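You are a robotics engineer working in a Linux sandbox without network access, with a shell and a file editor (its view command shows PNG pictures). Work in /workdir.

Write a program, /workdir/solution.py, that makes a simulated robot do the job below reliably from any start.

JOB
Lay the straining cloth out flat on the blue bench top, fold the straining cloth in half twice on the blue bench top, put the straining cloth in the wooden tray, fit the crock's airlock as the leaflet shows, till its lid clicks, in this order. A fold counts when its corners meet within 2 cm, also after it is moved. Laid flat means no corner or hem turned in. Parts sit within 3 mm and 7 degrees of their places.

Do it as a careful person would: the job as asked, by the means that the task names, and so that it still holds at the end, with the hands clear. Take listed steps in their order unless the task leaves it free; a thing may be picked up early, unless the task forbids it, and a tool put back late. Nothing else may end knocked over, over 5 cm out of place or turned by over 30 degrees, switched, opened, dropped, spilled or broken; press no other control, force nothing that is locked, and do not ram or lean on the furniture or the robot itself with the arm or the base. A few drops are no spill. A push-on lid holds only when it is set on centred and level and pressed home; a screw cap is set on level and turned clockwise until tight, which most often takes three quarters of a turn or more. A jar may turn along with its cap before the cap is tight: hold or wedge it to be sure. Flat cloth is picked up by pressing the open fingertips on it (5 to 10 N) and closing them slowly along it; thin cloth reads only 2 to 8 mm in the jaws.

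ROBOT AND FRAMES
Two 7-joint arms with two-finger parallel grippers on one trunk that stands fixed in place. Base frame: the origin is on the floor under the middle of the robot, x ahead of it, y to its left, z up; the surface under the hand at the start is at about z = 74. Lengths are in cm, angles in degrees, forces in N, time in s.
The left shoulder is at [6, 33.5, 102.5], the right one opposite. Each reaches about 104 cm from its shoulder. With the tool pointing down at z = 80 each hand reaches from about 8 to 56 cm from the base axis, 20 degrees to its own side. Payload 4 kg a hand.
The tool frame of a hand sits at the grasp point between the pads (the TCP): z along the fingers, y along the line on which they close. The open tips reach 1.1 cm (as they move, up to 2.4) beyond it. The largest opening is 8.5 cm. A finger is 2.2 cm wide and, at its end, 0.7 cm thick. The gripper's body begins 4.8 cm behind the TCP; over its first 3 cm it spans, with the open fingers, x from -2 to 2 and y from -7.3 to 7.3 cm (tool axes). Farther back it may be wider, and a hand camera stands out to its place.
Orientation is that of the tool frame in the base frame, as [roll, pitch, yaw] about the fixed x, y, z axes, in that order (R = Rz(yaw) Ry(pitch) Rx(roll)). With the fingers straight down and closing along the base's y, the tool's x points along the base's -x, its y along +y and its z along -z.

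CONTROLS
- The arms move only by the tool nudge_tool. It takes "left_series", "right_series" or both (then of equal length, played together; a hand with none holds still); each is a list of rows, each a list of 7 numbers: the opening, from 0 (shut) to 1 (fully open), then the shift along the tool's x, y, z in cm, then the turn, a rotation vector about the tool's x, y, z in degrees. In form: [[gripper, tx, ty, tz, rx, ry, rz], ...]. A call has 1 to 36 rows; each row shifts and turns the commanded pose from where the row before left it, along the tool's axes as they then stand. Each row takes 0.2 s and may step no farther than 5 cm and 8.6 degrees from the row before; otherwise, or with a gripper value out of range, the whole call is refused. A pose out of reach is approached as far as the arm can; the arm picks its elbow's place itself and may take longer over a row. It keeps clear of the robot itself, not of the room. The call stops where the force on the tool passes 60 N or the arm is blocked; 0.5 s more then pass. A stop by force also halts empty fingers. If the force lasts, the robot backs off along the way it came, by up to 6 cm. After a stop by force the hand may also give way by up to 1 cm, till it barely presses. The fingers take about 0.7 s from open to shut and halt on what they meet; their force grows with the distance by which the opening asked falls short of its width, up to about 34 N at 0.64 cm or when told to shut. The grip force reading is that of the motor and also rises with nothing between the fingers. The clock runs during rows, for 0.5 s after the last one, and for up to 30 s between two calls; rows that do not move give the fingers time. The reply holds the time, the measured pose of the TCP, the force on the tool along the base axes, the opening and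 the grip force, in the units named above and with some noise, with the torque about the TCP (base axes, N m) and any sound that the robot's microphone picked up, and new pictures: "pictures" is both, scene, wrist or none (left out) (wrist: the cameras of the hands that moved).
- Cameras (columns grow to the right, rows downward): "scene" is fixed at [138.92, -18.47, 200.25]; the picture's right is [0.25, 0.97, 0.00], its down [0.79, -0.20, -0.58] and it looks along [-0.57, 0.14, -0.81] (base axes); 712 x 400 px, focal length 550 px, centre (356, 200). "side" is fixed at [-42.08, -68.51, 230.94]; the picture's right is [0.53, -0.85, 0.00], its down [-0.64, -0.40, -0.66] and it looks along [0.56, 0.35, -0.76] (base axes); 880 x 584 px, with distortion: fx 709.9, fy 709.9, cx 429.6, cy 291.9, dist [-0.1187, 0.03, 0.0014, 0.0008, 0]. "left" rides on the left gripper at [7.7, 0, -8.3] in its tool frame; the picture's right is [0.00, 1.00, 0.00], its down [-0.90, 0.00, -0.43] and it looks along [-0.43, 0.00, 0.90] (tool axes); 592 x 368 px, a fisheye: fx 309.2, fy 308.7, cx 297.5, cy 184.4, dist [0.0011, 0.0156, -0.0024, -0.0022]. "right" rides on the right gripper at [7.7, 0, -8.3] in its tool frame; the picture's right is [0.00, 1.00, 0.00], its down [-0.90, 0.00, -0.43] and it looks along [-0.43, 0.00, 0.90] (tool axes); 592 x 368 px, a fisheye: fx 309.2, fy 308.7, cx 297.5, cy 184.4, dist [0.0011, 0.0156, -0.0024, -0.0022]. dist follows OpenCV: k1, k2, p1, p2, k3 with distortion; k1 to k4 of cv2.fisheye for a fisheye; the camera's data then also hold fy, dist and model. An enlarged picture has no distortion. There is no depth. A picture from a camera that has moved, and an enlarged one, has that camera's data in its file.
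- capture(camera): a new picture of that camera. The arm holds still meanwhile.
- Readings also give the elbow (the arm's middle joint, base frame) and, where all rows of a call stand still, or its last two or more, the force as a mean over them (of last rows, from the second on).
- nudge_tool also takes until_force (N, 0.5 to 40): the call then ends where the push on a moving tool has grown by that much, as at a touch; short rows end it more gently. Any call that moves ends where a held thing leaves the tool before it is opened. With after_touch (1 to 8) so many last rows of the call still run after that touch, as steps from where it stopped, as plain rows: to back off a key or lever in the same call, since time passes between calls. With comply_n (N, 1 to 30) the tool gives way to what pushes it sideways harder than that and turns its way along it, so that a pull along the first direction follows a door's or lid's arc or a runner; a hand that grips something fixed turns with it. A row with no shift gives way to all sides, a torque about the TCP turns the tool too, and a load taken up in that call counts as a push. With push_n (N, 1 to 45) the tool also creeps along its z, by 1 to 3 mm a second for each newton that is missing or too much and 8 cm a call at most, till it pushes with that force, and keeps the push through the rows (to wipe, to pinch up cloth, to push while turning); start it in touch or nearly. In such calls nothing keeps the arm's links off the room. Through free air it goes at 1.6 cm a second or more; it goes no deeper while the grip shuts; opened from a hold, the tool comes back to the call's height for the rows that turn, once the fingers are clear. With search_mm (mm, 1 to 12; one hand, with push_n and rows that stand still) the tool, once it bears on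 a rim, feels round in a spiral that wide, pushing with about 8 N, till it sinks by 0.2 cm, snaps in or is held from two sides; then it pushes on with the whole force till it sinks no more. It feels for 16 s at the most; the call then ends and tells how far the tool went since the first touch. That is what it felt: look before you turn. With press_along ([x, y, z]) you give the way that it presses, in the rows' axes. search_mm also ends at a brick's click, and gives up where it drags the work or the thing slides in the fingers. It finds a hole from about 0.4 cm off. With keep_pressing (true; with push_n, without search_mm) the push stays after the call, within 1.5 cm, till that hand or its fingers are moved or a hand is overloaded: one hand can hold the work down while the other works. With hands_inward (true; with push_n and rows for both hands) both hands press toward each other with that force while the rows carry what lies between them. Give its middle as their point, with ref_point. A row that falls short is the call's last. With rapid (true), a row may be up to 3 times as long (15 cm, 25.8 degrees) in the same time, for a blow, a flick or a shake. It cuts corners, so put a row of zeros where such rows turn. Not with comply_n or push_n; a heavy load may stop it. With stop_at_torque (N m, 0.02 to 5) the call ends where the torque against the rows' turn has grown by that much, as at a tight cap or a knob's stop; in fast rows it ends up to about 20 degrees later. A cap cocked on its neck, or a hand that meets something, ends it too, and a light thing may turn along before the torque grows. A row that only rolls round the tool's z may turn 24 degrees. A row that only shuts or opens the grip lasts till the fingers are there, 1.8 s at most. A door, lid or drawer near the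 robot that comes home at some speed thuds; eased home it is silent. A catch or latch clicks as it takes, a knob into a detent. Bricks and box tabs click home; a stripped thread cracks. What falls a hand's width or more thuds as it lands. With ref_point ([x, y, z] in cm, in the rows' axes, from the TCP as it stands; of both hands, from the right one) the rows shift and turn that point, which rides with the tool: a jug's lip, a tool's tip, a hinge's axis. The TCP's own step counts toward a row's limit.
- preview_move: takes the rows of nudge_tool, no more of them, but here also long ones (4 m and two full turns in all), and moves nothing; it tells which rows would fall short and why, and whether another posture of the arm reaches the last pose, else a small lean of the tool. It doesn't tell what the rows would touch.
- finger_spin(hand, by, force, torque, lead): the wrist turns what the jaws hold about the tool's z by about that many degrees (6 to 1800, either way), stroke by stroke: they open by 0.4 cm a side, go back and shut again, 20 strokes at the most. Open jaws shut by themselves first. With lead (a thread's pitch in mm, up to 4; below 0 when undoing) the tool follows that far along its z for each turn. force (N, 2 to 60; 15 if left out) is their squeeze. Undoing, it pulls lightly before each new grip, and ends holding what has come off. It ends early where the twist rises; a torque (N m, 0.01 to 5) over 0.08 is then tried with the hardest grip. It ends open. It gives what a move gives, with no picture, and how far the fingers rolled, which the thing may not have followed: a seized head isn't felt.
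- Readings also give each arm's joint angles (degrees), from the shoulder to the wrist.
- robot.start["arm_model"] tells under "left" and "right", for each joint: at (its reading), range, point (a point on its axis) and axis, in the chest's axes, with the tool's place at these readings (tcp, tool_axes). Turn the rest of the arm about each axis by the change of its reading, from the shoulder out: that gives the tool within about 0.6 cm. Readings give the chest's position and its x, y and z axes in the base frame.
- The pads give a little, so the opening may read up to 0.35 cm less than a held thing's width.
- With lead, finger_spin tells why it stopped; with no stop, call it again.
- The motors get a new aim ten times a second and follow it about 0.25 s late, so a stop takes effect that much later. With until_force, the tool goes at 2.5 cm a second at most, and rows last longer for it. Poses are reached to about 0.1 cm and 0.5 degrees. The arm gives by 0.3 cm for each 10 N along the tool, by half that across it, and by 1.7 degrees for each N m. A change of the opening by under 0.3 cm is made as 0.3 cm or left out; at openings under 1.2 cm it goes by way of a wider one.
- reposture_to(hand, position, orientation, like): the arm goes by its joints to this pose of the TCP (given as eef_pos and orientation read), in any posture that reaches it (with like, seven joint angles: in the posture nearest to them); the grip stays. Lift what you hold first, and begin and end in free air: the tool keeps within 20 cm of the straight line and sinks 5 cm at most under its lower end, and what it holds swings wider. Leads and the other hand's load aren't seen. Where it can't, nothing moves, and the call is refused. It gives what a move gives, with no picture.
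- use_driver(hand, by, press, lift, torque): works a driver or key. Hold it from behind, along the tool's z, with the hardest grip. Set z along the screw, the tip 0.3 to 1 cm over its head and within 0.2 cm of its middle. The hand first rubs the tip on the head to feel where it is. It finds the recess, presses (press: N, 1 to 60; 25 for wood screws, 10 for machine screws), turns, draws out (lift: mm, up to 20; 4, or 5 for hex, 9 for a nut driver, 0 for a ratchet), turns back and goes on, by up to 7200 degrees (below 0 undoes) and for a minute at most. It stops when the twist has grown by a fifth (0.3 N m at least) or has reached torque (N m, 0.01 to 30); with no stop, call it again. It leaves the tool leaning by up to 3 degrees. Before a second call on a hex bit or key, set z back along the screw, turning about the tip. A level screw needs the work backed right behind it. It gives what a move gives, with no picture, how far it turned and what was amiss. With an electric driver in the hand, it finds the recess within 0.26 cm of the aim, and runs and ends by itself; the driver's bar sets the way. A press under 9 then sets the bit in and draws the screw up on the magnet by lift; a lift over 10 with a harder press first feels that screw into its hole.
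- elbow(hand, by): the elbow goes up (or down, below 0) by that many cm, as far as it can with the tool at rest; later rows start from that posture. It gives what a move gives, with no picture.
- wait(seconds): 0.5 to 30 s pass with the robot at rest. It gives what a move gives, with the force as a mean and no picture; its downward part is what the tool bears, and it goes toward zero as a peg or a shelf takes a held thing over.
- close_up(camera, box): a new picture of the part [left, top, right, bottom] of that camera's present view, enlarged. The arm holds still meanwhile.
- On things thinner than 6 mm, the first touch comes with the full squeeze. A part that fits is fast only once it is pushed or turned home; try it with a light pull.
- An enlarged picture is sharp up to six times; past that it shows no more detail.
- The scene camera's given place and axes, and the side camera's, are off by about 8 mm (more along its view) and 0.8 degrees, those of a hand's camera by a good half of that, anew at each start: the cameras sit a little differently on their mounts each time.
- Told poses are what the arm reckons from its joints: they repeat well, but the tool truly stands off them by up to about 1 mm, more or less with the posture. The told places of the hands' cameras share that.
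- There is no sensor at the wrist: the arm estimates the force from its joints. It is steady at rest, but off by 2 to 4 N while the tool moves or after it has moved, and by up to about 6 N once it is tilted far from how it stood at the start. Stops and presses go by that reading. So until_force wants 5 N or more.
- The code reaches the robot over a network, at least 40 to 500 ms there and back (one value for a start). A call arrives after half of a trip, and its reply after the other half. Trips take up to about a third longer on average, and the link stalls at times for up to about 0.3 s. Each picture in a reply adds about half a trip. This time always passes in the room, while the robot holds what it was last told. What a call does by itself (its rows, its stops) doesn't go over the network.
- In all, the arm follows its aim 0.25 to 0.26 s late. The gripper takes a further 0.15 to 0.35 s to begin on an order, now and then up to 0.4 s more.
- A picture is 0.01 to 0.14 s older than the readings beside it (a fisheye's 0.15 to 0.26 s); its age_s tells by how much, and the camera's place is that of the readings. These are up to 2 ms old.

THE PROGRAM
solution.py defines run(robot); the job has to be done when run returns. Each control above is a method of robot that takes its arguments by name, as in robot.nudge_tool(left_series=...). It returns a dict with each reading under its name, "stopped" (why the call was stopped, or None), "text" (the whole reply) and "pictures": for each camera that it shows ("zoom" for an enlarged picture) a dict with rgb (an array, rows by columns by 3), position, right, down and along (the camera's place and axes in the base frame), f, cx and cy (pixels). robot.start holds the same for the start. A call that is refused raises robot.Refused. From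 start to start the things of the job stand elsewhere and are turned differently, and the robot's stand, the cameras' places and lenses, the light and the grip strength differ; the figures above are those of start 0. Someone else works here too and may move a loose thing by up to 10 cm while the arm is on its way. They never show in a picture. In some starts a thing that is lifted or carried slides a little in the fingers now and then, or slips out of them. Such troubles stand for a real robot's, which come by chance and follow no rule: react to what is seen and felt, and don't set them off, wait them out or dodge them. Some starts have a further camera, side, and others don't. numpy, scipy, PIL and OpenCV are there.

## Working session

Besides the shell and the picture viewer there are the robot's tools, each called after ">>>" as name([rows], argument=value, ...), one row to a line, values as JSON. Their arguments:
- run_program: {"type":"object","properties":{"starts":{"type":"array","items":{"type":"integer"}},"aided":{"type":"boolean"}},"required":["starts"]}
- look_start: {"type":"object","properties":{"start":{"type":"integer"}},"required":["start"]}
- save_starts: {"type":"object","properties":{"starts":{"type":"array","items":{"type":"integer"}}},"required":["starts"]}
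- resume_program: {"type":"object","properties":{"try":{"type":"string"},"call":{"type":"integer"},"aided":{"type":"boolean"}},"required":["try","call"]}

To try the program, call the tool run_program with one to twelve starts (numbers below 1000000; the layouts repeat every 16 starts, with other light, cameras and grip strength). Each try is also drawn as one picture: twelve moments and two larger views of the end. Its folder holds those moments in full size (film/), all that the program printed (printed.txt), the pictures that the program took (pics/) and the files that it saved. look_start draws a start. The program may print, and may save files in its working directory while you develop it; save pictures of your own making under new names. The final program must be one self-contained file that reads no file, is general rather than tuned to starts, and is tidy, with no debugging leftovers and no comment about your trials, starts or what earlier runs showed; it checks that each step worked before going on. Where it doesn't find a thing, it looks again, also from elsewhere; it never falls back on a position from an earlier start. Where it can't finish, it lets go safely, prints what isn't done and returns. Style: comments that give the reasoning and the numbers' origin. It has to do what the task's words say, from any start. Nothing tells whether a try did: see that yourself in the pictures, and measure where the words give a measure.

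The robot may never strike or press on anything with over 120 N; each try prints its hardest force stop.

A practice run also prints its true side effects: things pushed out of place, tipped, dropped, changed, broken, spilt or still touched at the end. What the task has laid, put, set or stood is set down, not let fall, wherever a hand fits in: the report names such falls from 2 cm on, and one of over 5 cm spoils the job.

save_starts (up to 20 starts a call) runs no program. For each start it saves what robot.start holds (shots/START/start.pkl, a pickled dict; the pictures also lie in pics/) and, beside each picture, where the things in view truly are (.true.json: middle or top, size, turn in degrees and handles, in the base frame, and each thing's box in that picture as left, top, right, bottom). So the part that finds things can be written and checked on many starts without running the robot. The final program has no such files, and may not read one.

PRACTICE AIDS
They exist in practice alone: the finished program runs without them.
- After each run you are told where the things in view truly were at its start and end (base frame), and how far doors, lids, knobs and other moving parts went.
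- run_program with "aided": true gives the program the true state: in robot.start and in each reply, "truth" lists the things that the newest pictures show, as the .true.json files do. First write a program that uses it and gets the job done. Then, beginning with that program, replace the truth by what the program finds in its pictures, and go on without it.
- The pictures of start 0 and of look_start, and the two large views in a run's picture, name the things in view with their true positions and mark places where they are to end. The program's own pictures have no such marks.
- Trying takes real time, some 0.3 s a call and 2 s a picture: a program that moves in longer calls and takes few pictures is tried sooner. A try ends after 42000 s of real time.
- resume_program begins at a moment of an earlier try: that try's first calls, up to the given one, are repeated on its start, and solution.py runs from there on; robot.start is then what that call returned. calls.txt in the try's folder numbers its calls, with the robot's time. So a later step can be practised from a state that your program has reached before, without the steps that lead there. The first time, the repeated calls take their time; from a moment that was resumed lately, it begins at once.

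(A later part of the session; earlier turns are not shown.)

View /workdir/v/cm1.png

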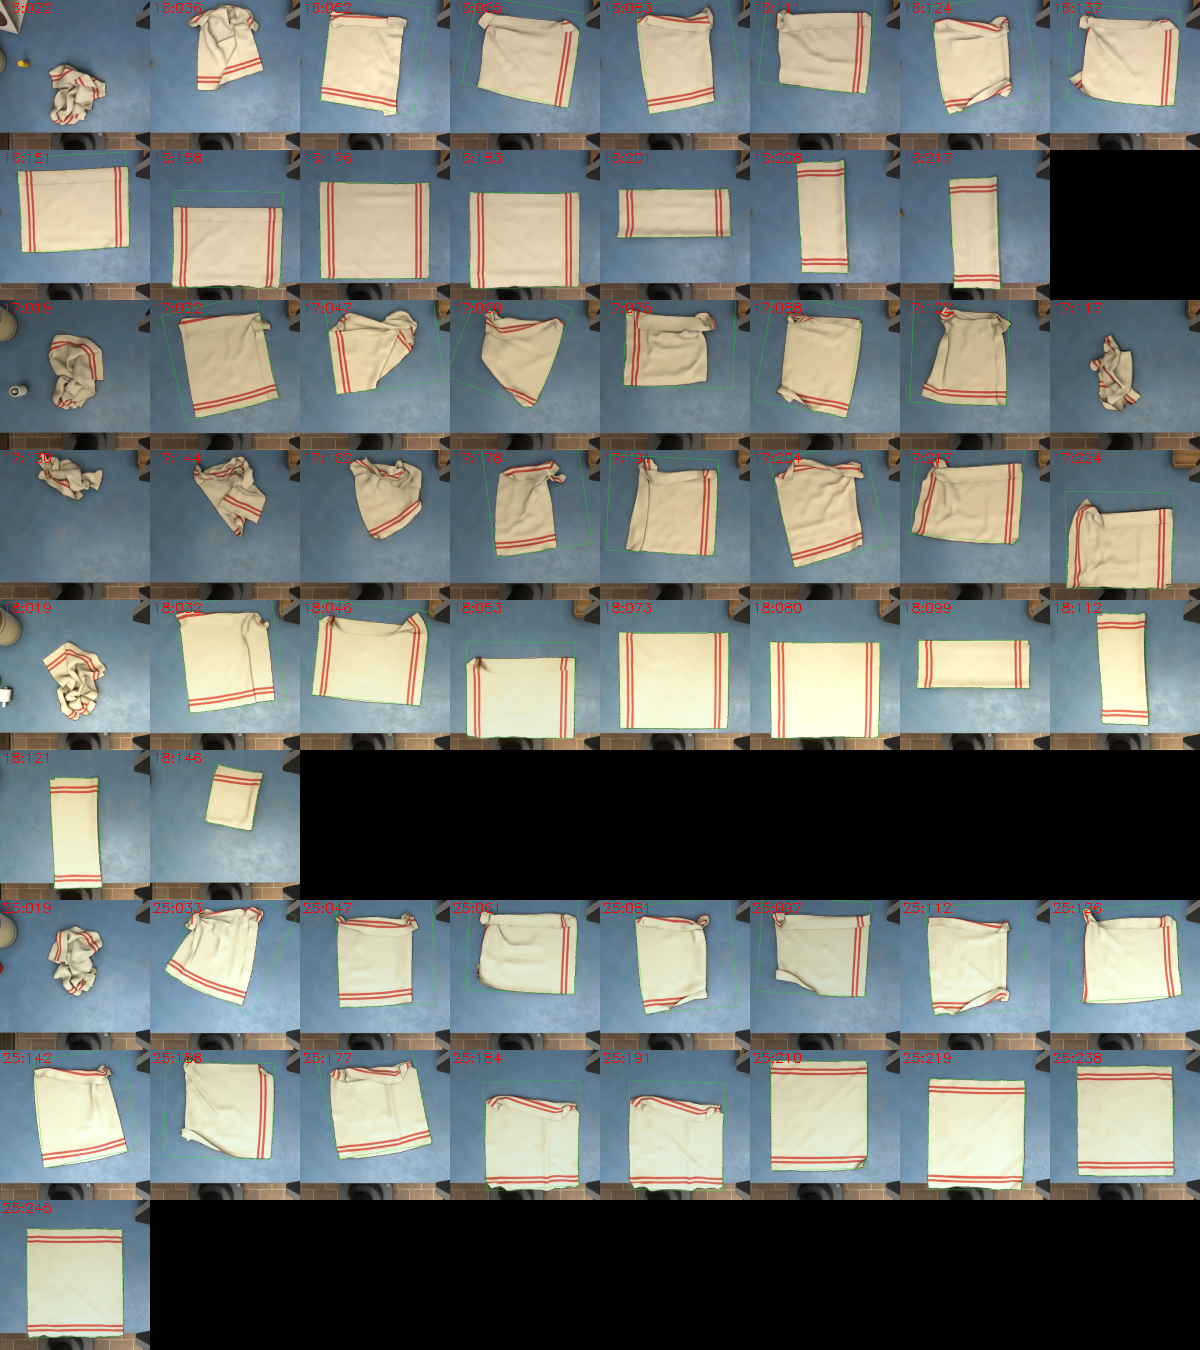

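View /workdir/v/cm.png

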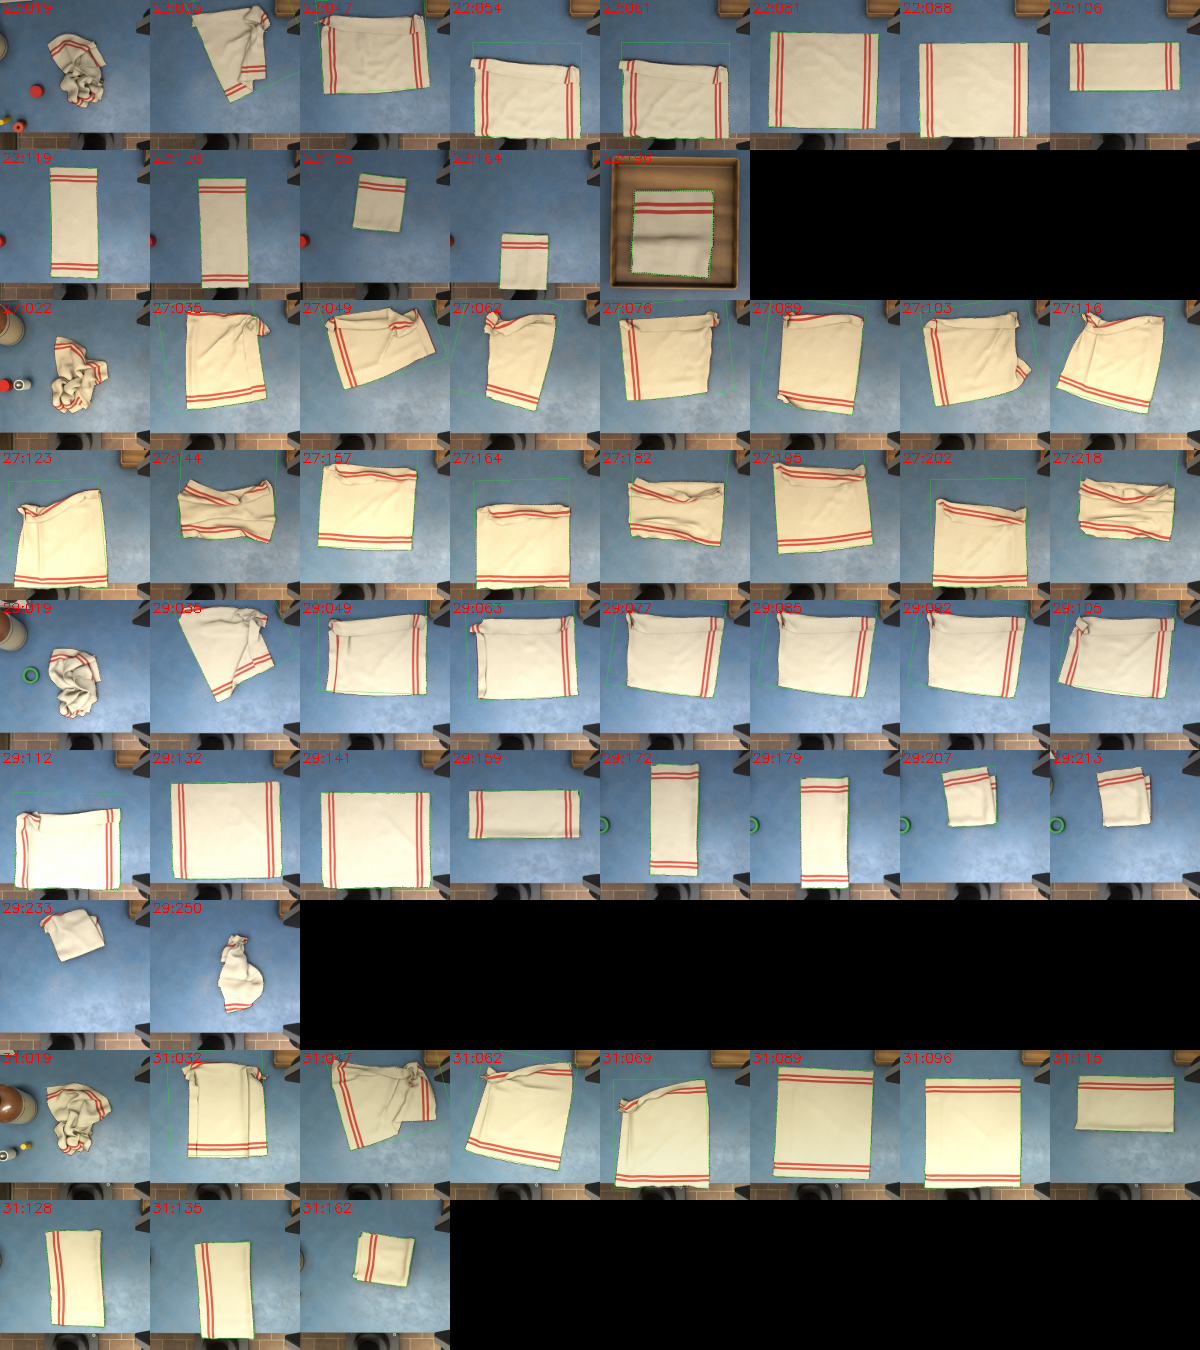

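```bash
cd /workdir; cut -c1-330 runs/016_start27/log.txt | sed -n '/#123 /,/#136 /p'; echo; cut -c1-330 runs/016_start18/log.txt | sed -n '/#121 /,/#142 /p'
```

```text
  #123 close_up enlarged<see_cloth<see_again
SEEN open 0.75 angle 2.0 size [39.  34.4] gaps [0.7 0.3 3.8 9.6] sides [ 0.1  0.6 -2.2 -1. ] spill 0.4 corners [[30.8, -13.5], [30.4, -48.0], [69.9, -44.4], [68.7, -12.2]] 
     TRUE [[62.7, -44.5, 75.0], [58.6, -19.3, 77.8], [30.4, -13.7, 73.7], [30.5, -47.7, 74.2]] top 77.8 open 0.76
  #124 t320.4 take_corners<face_pass<lay_flat | l p[57.8, -0.1, 100.5] F[2, -1, 2] g6.51/0 J[-7, 41, -38, 78, -20, 53, -10] | r p[57.6, -60.7, 101.2] F[-1, 0, -3] g6.51/0 J[-39, 54, -4, 32, -17, 108, 33]
  #125 t322.0 lift_elbow<take_corners<face_pass | l p[57.8, -0.1, 100.5] F[0, 0, 1] g6.51/0 J[1, 38, -22, 78, -32, 57, -1] | left hand out of reach, approached as far as the arm can: row 1
  #126 t326.2 take_corners<face_pass<lay_flat | l p[29.5, -10.6, 82.6] F[-1, 0, 2] g6.51/0 J[-18, 108, -82, 132, -37, -34, 53] | r p[29.5, -50.8, 82.9] F[-2, -1, -1] g6.51/0 J[-68, 63, -11, 88, -17, 92, 71]
  #127 t331.1 lift_elbow<take_corners<face_pass | l p[29.5, -10.6, 82.6] F[0, -2, 2] g6.51/0 J[4, 66, -35, 132, 53, -46, -59]
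  #128 t333.2 take_corners<face_pass<lay_flat | l p[29.4, -10.5, 74.3] F[0, -2, 2] g6.51/0 J[12, 83, -28, 134, 39, -68, -42] | r p[29.4, -50.8, 74.5] F[-1, -3, -1] g6.51/0 J[-73, 72, -9, 89, -21, 82, 74]
  #129 t334.1 take_corners<face_pass<lay_flat | l p[29.4, -10.5, 74.3] F[0, -2, 2] g6.51/0 J[12, 83, -28, 134, 39, -68, -42]
  #130 t335.0 take_corners<face_pass<lay_flat | l p[29.5, -10.9, 74.5] F[-1, -1, 0] g6.51/0 J[12, 82, -28, 134, 38, -67, -42]
  #131 t339.3 take_corners<face_pass<lay_flat | l p[30.6, -13.9, 75.1] F[-1, -5, 4] g0.17/31 J[15, 80, -31, 130, 35, -63, -45] | r p[30.3, -47.7, 75.1] F[0, 1, -2] g0.17/30 J[-72, 71, -11, 94, -23, 77, 74]
  #132 capture peek<take_corners<face_pass
PEEK faced TRUE [[62.4, -44.6, 75.1], [58.5, -19.4, 77.9], [30.5, -13.5, 75.3], [30.5, -48.1, 75.2]] top 77.9 open 0.76
  #133 t342.7 face_pass<lay_flat<put_cloth_away | l p[34.5, -14.2, 98.1] F[-1, -4, 1] g0.17/30 J[-13, 59, -76, 117, 10, 2, -122] | r p[34.2, -47.8, 98.1] F[0, 1, -2] g0.17/30 J[-45, 44, 14, 88, -32, 111, -15]
  #134 t345.5 face_pass<lay_flat<put_cloth_away | l p[29.7, -8.9, 109.4] F[-2, -1, 2] g0.17/31 J[-29, 45, -94, 118, 3, 17, -130] | r p[30.6, -40.1, 109.6] F[0, -2, -3] g0.17/30 J[-34, 15, 16, 98, -28, 107, -30] | the left upper arm leant on something, up to 55 N | hardest press of base, trunk or arm so far: 42 N | stopped in row
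Laying the cloth flat: a move was stopped: stopped in row 6 (left hand): the arm was blocked (upper arm on something outsid
  #135 t348.6 lay_down<lay_flat<put_cloth_away | l p[29.6, -17.7, 122.8] F[-1, -1, 1] g0.17/31 J[36, 36, -73, 44, 40, 99, -83] | r p[30.0, -43.2, 122.5] F[-1, -1, -3] g0.17/30 J[-27, -2, 6, 77, -9, 111, 30] | hardest press of base, trunk or arm so far: 42 N
  #136 t354.2 lay_down<lay_flat<put_cloth_away | l p[63.7, -19.7, 80.0] F[0, -1, 1] g0.17/30 J[22, 77, -63, 43, 59, 60, -58] | r p[64.2, -43.2, 79.5] F[-2, -2, -3] g0.17/30 J[-15, 54, 1, 69, -12, 60, 22] | hardest press of base, trunk or arm so far: 42 N

  #121 close_up enlarged<see_cloth<see
SEEN open 0.50 angle 2.5 size [39.  17.2] gaps [0.  0.2 0.  0.8] sides [-0.2  0.1  0.3  1.3] spill 1.0 corners [[35.3, -9.9], [35.8, -26.9], [74.9, -25.5], [75.5, -8.0]] 
     TRUE [[74.5, -8.1, 74.1], [75.2, -10.1, 74.1], [35.9, -9.9, 74.0], [35.1, -9.7, 74.0]] top 75.8 open 0.51
  #122 t305.5 take_corners<fold<fold_twice | l p[58.0, 3.1, 100.8] F[0, 0, -1] g6.47/0 J[1, 36, -15, 79, -37, 61, 5] | r p[57.8, -40.2, 100.8] F[0, 0, 0] g6.51/0 J[-25, 43, 7, 64, -40, 97, 35]
  #123 t306.5 lift_elbow<take_corners<fold | l p[58.0, 3.2, 100.8] F[0, -1, 0] g6.47/0 J[1, 36, -15, 79, -37, 61, 5] | left hand out of reach, approached as far as the arm can: row 1
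  #124 t310.1 take_corners<fold<fold_twice | l p[34.8, -7.2, 83.0] F[2, 0, -2] g6.47/0 J[-4, 64, -33, 127, -109, 41, 106] | r p[34.6, -29.8, 82.9] F[2, 0, 1] g6.51/0 J[-39, 57, 2, 115, -45, 75, 85]
  #125 t311.8 lift_elbow<take_corners<fold | l p[34.8, -7.2, 83.0] F[1, -2, 0] g6.47/0 J[10, 58, -14, 127, -108, 58, 98] | left hand out of reach, approached as far as the arm can: row 1
  #126 t313.4 take_corners<fold<fold_twice | l p[34.7, -7.1, 74.5] F[1, -2, -1] g6.47/0 J[14, 74, -13, 130, -127, 70, 119] | r p[34.4, -29.8, 74.4] F[2, 1, 0] g6.51/0 J[-44, 70, 1, 118, -55, 65, 97]
  #127 t317.5 take_corners<fold<fold_twice | l p[35.6, -10.6, 75.4] F[0, -10, -1] g0.24/31 J[17, 72, -15, 127, -130, 67, 115] | r p[35.4, -26.5, 75.2] F[2, 9, 0] g0.28/9 J[-42, 69, -2, 120, -58, 62, 98]
  #128 t321.2 squeeze<take_corners<fold | r p[35.2, -26.1, 75.3] F[1, 2, 0] g0.24/31 J[-42, 69, -2, 120, -58, 62, 98]
  #129 capture peek<take_corners<fold
PEEK faced TRUE [[73.8, -8.4, 74.1], [74.4, -10.3, 74.1], [36.0, -9.6, 75.5], [35.2, -9.5, 75.7]] top 75.8 open 0.5
  #130 t325.8 fold<fold_twice<put_cloth_away | l p[55.4, -10.1, 95.0] F[-1, -14, -3] g0.24/31 J[9, 46, -15, 90, -72, 50, -64] | r p[54.7, -25.2, 94.0] F[3, 12, 0] g0.24/31 J[-13, 47, 14, 89, -62, 91, -45]
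  #131 t326.8 fold<fold_twice<put_cloth_away | l p[55.4, -10.1, 95.0] F[-1, -13, -3] g0.24/32 J[9, 46, -15, 90, -72, 50, -64] | r p[54.7, -25.2, 94.0] F[3, 12, 1] g0.24/32 J[-13, 47, 14, 90, -62, 91, -45]
  #132 t327.8 fold<fold_twice<put_cloth_away | l p[55.6, -9.9, 94.8] F[-1, -20, -2] g0.24/31 J[9, 47, -15, 89, -71, 50, -64] | r p[54.9, -25.3, 94.0] F[3, 19, 2] g0.24/31 J[-13, 48, 14, 89, -62, 91, -45]
  #133 t328.8 fold<fold_twice<put_cloth_away | l p[55.5, -9.8, 94.8] F[-1, -26, -4] g0.24/31 J[9, 47, -15, 89, -71, 51, -64] | r p[54.8, -25.4, 94.0] F[5, 25, 2] g0.24/31 J[-13, 47, 14, 89, -62, 91, -46]
  #134 t332.8 fold<fold_twice<put_cloth_away | l p[75.1, -9.4, 77.9] F[-3, -26, -1] g0.35/32 J[26, 70, 13, 45, -51, 50, -145] | r p[74.1, -23.6, 77.6] F[4, 29, 4] g0.32/31 J[3, 72, 29, 44, -61, 82, -128]
  #135 t333.8 fold<fold_twice<put_cloth_away | l p[75.1, -9.4, 77.9] F[-3, -26, 0] g0.35/31 J[26, 70, 13, 45, -51, 50, -145] | r p[74.1, -23.6, 77.5] F[4, 29, 4] g0.32/31 J[3, 72, 29, 44, -61, 82, -127]
  #136 t334.8 fold<fold_twice<put_cloth_away | l p[75.1, -9.4, 77.5] F[-3, -30, -1] g0.28/31 J[27, 71, 14, 45, -51, 50, -146] | r p[74.0, -24.2, 77.4] F[4, 30, 1] g0.32/31 J[3, 72, 30, 43, -60, 82, -128]
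  #137 capture peek<let_go_of_faces<fold
PEEK down TRUE [[74.3, -8.5, 74.4], [74.6, -10.5, 74.0], [74.8, -9.1, 77.8], [74.9, -9.0, 78.0]] top 78.0 open 0.25
  #138 t338.8 let_go_of_faces<fold<fold_twice | l p[75.5, -4.1, 81.2] F[1, 0, -1] g1.99/0 J[25, 64, 15, 52, -49, 50, -145] | r p[73.4, -29.2, 81.5] F[2, 1, 0] g1.99/0 J[0, 69, 32, 43, -57, 86, -129]
  #139 capture peek<let_go_of_faces<fold
PEEK free TRUE [[75.4, -10.9, 74.1], [75.5, -12.9, 74.1], [77.2, -11.5, 74.2], [78.3, -12.0, 74.1]] top 76.6 open 0.27
  #140 t342.3 let_go_of_faces<fold<fold_twice | l p[78.0, -3.8, 80.0] F[0, -1, 0] g0.00/25 J[23, 69, 16, 43, -48, 54, -147] | r p[75.9, -29.5, 80.0] F[0, 1, 1] g0.00/24 J[-2, 75, 32, 30, -58, 90, -134]
  #141 t344.4 let_go_of_faces<fold<fold_twice | l p[77.8, -2.2, 90.0] F[0, -1, 0] g0.00/25 J[23, 61, 17, 44, -46, 59, -150] | r p[75.7, -31.1, 90.1] F[1, 2, 0] g0.00/24 J[-2, 62, 33, 41, -59, 88, -127]
  #142 t349.5 rest<let_go_of_faces<fold | l p[48.4, 32.0, 102.8] F[0, 0, 0] g8.50/0 J[6, 17, 4, 90, 2, 73, -4] | r p[49.0, -32.0, 102.1] F[1, 0, 1] g8.50/0 J[17, 19, 19, 89, -3, 74, 1]
```

```bash
cd /workdir; cat src/c_see.py | sed -n 1,200p; cut -c1-330 runs/016_start16/log.txt | sed -n '/#217 /,/#228 /p'
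```

```text
# ------------------------------------------------------------------------------------------------- cameras

class Picture:
    """A picture taken from a hand's pose, the camera moved by its mount's error (shift and turn, tool frame)."""

    def __init__(self, data, pose, error=np.zeros(6)):
        self.data, self.rgb, self.pose = data, data['rgb'], pose
        self.position = np.asarray(data['position']) + pose.R @ error[:3]
        axes = np.c_[data['right'], data['down'], data['along']]
        self.axes = Rot.from_rotvec(pose.R @ error[3:], degrees=True).as_matrix() @ axes

    def project(self, points):
        x, y, z = np.moveaxis((np.asarray(points) - self.position) @ self.axes, -1, 0)
        data = self.data
        if data.get('model') == 'fisheye':
            radius = np.hypot(x, y) + 1e-9
            angle = np.arctan2(radius, z)
            scale = angle * (1 + sum(k * angle ** (2 * n + 2) for n, k in enumerate(data['dist']))) / radius
        else:
            scale = 1 / np.maximum(z, 1e-3)
        return np.stack([data['cx'] + data['f'] * x * scale, data['cy'] + data.get('fy', data['f']) * y * scale], -1)

    def on_level(self, points, z):
        """Where points seem to lie if they are taken to be at the height z."""
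        rays = np.asarray(points) - self.position
        return self.position[:2] + rays[..., :2] * (z - self.position[2]) / rays[..., 2:]


def sample(image, rows, columns):
    return ndi.map_coordinates(image, [rows, columns], order=1, mode='nearest')


def mount_error(data, pose):
    """The error of a hand camera's told place, from where the pads of the open fingers show in its picture.

    Work is done close to the fingers, and there this leaves less than 1 mm.
    """
    # Outline of a pad in the tool frame: outer front edge, tip, inner edge of the tip, inner back edge. The
    # tip's front corner is rounded, so the outline runs a quarter of a cm inside the pad's full width.
    corners = np.array([(0.84, 5.11, 0.35), (0.84, 5.11, 1.05), (0.84, 4.26, 1.05), (-1.1, 4.26, 1.05),
                        (-1.1, 4.26, -2.5)])
    points, ahead = [], []
    for s in (1, -1):
        for a, b, count in zip(corners * (1, s, 1), corners[1:] * (1, s, 1), (4, 6, 12, 16)):
            points += [a + (b - a) * k for k in np.linspace(0.2, 0.8, count)]
            ahead += [unit(b - a) * 0.05 * s] * count
    R, told = pose.R, Picture(data, pose)
    points = pose.p + np.array(points) @ R.T
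    along = told.project(points + np.array(ahead) @ R.T) - told.project(points)
    outward = np.c_[-along[:, 1], along[:, 0]] / np.linalg.norm(along, axis=1)[:, None]
    light = cv2.GaussianBlur(data['rgb'].max(2).astype(np.float32) + 15, (0, 0), 0.8)

    def brightening(image, pixels, width):
        outer, inner = pixels + outward * width, pixels - outward * width
        return sample(image, outer[..., 1], outer[..., 0]) - sample(image, inner[..., 1], inner[..., 0])

    # A coarse search over shifts of three times the stated error, then a fit to the edges themselves.
    best, error = -1, None
    for depth in np.arange(-1.6, 1.61, 0.2):
        shifts = np.c_[grid(1.3, 0.07), np.full(len(grid(1.3, 0.07)), depth)] @ told.axes.T
        scores = np.clip(brightening(np.log(light), told.project(points - shifts[:, None]), 2.5), -0.3, 0.4).mean(1)
        if scores.max() > best:
            best, error = scores.max(), np.r_[R.T @ shifts[scores.argmax()], 0, 0, 0]
    for reach in (4, 3):
        pixels = Picture(data, pose, error).project(points)
        steps = np.arange(-reach, reach + 0.01, 0.1)
        rise = brightening(light, pixels + steps[:, None, None] * outward, 0.7)
        edges, clear = pixels + steps[rise.argmax(0), None] * outward, rise.max(0) > 8

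        def misfit(e):
            off = ((Picture(data, pose, e).project(points) - edges) * outward).sum(1)
            return np.r_[off * clear, e / 0.33]         # the mounts are good to about 0.33 cm and degrees an axis

        error = least_squares(misfit, error, loss='soft_l1').x
    return error


def disk(radius):
    return cv2.getStructuringElement(cv2.MORPH_ELLIPSE, (2 * round(radius) + 1,) * 2)


def largest(mask):
    labels, count = ndi.label(mask)
    return labels == np.bincount(labels[mask]).argmax() if count else mask


class Plan:
    """A picture seen from straight above, as if everything in it lay at the height z."""

    def __init__(self, picture, centre, half, z=TOP, density=10):
        self.picture, self.z, self.density = picture, z, density
        self.origin = np.asarray(centre[:2], float) - half
        rows, columns = (np.ones(2) * half * 2 * density).astype(int)
        self.points = self.place(np.stack(np.mgrid[:rows, :columns], -1))
        points = np.dstack([self.points, np.full((rows, columns), z)])
        pixels = picture.project(points).astype(np.float32)
        self.rgb = cv2.remap(picture.rgb, pixels[..., 0], pixels[..., 1], cv2.INTER_LINEAR,
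                             borderMode=cv2.BORDER_REPLICATE)
        self.seen = ((pixels > 1) & (pixels < np.array(picture.rgb.shape[1::-1]) - 2)).all(2)
        rays = (points - picture.position) / distance(points, picture.position)[..., None]
        for ball, radius in list(zip(*hand_balls(picture.pose)))[:10]:      # the hand's own fingers
            self.seen &= rays @ unit(ball - picture.position) < math.cos(radius / distance(ball, picture.position))
        # Colours are log ratios, which shade doesn't change, and the bench's blue takes out the camera's cast:
        # against white it has 0.28 more blue and 0.18 more green than red.
        light = np.log(cv2.GaussianBlur(self.rgb.astype(np.float32), (0, 0), 0.8) + 3)
        ratios = light[..., :1] - light[..., [2, 1]]
        blue = (ratios[..., 0] < -0.12) & self.seen
        cast = np.median(ratios[blue], 0) + (0.28, 0.18) if blue.mean() > 0.05 else (0, 0)
        self.warm, self.red = np.moveaxis(ratios - cast, -1, 0)
        self.hue, self.strength = np.degrees(np.arctan2(self.red, self.warm)), np.hypot(self.red, self.warm)
        self.light = light.max(2) - (np.median(light.max(2)[blue]) if blue.any() else light.mean())

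    def place(self, cells):
        return self.origin + np.asarray(cells) / self.density

    def at(self, layer, points):
        cells = (np.asarray(points) - self.origin) * self.density
        return sample(layer.astype(np.float32), cells[..., 0], cells[..., 1])

    def coloured(self, hues, least):
        return (self.hue > hues[0]) & (self.hue < hues[1]) & (self.strength > least) & self.seen

    def bench(self):
        return (self.warm < -0.08) & (self.red > -0.42) & (self.light > -0.8) & self.seen

    def morph(self, mask, operation, radius):
        return cv2.morphologyEx(mask.astype(np.uint8), operation, disk(radius * self.density)) > 0

    def rim(self, mask):
        contours = cv2.findContours(mask.astype(np.uint8), cv2.RETR_EXTERNAL, cv2.CHAIN_APPROX_NONE)[0]
        return self.place(max(contours, key=len)[:, 0, ::-1])

    def hidden_by(self, posts):
        """What upright cylinders (x, y, radius, top) cover in this view."""
        mask = np.zeros(self.seen.shape, np.uint8)
        for x, y, radius, top in posts:
            rings = [np.r_[(x, y) + radius * heading(a), z] for a in range(0, 360, 30) for z in (TOP, top)]
            cells = (self.picture.on_level(rings, self.z) - self.origin) * self.density
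            cv2.fillConvexPoly(mask, cv2.convexHull(cells[:, ::-1].round().astype(np.int32)), 1)
        return mask > 0


class Eyes:
    """The two hand cameras."""

    def __init__(self, arms):
        self.arms = arms
        self.error = {hand: np.zeros(6) for hand in HANDS}
        # Whole pictures with the fingers wide open.
        self.plain = {hand: [Picture(arms.robot.start['pictures'][hand], arms.pose(hand))] for hand in HANDS}

    def viewpoint(self, hand, position, azimuth=0.0, lean=CAMERA_TILT):
        """The waypoint that puts the camera at position. Where it stays short of that, it leans toward there."""
        R = downward(azimuth, lean)
        camera = eased(hand, Way(position - R @ CAMERA, R)).p + R @ CAMERA
        short = (position - camera)[:2] @ heading(azimuth)
        R = downward(azimuth, lean + math.degrees(math.atan2(short, camera[2] - TOP)))
        return eased(hand, Way(camera - R @ CAMERA, R, OPEN))

    def aim(self, ways):
        """Go up, over to the waypoints, and let the arms come to rest: a picture is up to 0.26 s old."""
        arms = self.arms
        for last_go in (False, True):
            try:
                arms.go({hand: [arms.raised(hand, 100), way, Way()] for hand, way in ways.items()})
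                if last_go or not any(map(arms.flipped, ways)):
                    return
            except Trouble:
                if last_go:
                    raise
            arms.rest(list(ways))

    def whole(self, hand):
        data = self.arms.robot.capture(camera=hand)['pictures'][hand]
        picture = Picture(data, self.arms.pose(hand), self.error[hand])
        if picture.pose.gap > OPEN - 0.1:
            self.plain[hand].append(picture)
        return picture

    def calibrate(self, hand):
        """Returns the pictures taken so far, corrected. In their mean the background fades and the fingers stay."""
        last, mean = self.plain[hand][-1], np.mean([each.rgb for each in self.plain[hand]], 0)
        self.error[hand] = mount_error(dict(last.data, rgb=mean), last.pose)
        self.plain[hand] = [Picture(each.data, each.pose, self.error[hand]) for each in self.plain[hand]]
        return self.plain[hand][1:]

    def enlarged(self, hand, centre, half):
        """An enlarged picture of the level square around centre."""
        pose, earlier = self.arms.pose(hand), self.plain[hand][0]
        square = np.asarray(centre) + np.c_[grid(half, half), np.zeros(9)]
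        pixels = earlier.project(earlier.pose.p + (square - pose.p) @ pose.R @ earlier.pose.R.T)
        size = np.array(earlier.rgb.shape[1::-1])
        low = np.clip(pixels.min(0), 0, size - 40)
        box = np.r_[low, np.clip(pixels.max(0), low + 40, size)].astype(int)
        reply = self.arms.robot.close_up(camera=hand, box=box.tolist())
        return Picture(reply['pictures']['zoom'], pose, self.error[hand])

  #217 close_up enlarged<see_cloth<see
SEEN open 0.50 angle 2.0 size [39.  17.2] gaps [0.3 0.1 0.1 0.4] sides [-0.7  1.  -0.2  0.1] spill 1.2 corners [[35.9, -14.8], [35.3, -31.3], [75.2, -30.0], [74.9, -13.0]] 
     TRUE [[35.8, -15.7, 73.8], [35.4, -14.9, 74.1], [74.3, -13.2, 74.1], [74.6, -14.7, 74.1]] top 75.8 open 0.5
  #218 t551.5 take_corners<fold<fold_twice | l p[58.1, -1.6, 100.7] F[1, 1, 0] g6.53/0 J[17, 37, 4, 77, -49, 65, 8] | r p[57.9, -44.5, 100.7] F[0, 1, 0] g6.53/0 J[-39, 48, -18, 57, -24, 96, 27]
  #219 t554.4 take_corners<fold<fold_twice | l p[34.7, -12.1, 82.9] F[1, 2, 1] g6.53/0 J[16, 58, -17, 124, -114, 55, 97] | r p[34.6, -34.2, 82.7] F[0, 0, 0] g6.53/0 J[-59, 61, -22, 108, -26, 69, 66]
  #220 t555.8 lift_elbow<take_corners<fold | l p[34.7, -12.1, 82.9] F[1, 2, 1] g6.53/0 J[20, 57, -11, 124, -114, 60, 94] | left hand out of reach, approached as far as the arm can: row 1
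  #221 t557.1 take_corners<fold<fold_twice | l p[34.6, -12.1, 74.5] F[0, 4, 0] g6.53/0 J[25, 72, -10, 126, -134, 72, 112] | r p[34.4, -34.2, 74.3] F[1, 0, -2] g6.53/0 J[-65, 73, -20, 111, -30, 55, 74]
  #222 t558.1 take_corners<fold<fold_twice | r p[34.5, -34.3, 74.3] F[0, 1, 0] g6.53/0 J[-65, 72, -20, 111, -30, 55, 74]
  #223 t562.3 take_corners<fold<fold_twice | l p[35.5, -15.6, 75.5] F[0, -6, 2] g0.24/42 J[28, 71, -12, 122, -136, 69, 108] | r p[35.4, -30.8, 75.0] F[0, 10, 1] g0.32/14 J[-63, 73, -23, 114, -33, 51, 74]
  #224 t566.2 squeeze<take_corners<fold | r p[35.3, -30.3, 75.2] F[0, 4, -1] g0.24/42 J[-62, 73, -23, 114, -33, 51, 74]
  #225 capture peek<take_corners<fold
PEEK faced TRUE [[35.6, -15.6, 75.3], [35.1, -14.9, 75.6], [73.1, -13.5, 74.1], [73.4, -14.9, 74.1]] top 76.0 open 0.5
  #226 t570.9 fold<fold_twice<put_cloth_away | l p[54.8, -15.0, 94.2] F[-1, -9, -2] g0.24/42 J[13, 49, -17, 87, -73, 46, -65] | r p[54.9, -29.6, 94.0] F[-2, 14, 0] g0.24/42 J[-28, 49, -4, 84, -50, 86, -51]
  #227 t571.9 fold<fold_twice<put_cloth_away | l p[54.8, -15.0, 94.2] F[-1, -9, -2] g0.24/42 J[13, 49, -17, 87, -73, 45, -65] | r p[54.9, -29.6, 94.0] F[-2, 14, 0] g0.24/43 J[-28, 49, -4, 84, -50, 86, -51]
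  #228 t572.9 fold<fold_twice<put_cloth_away | l p[55.0, -15.0, 94.4] F[0, -18, -3] g0.24/43 J[13, 49, -17, 87, -73, 45, -65] | r p[55.1, -29.7, 94.2] F[0, 21, 0] g0.24/42 J[-28, 49, -4, 84, -50, 86, -52]
```

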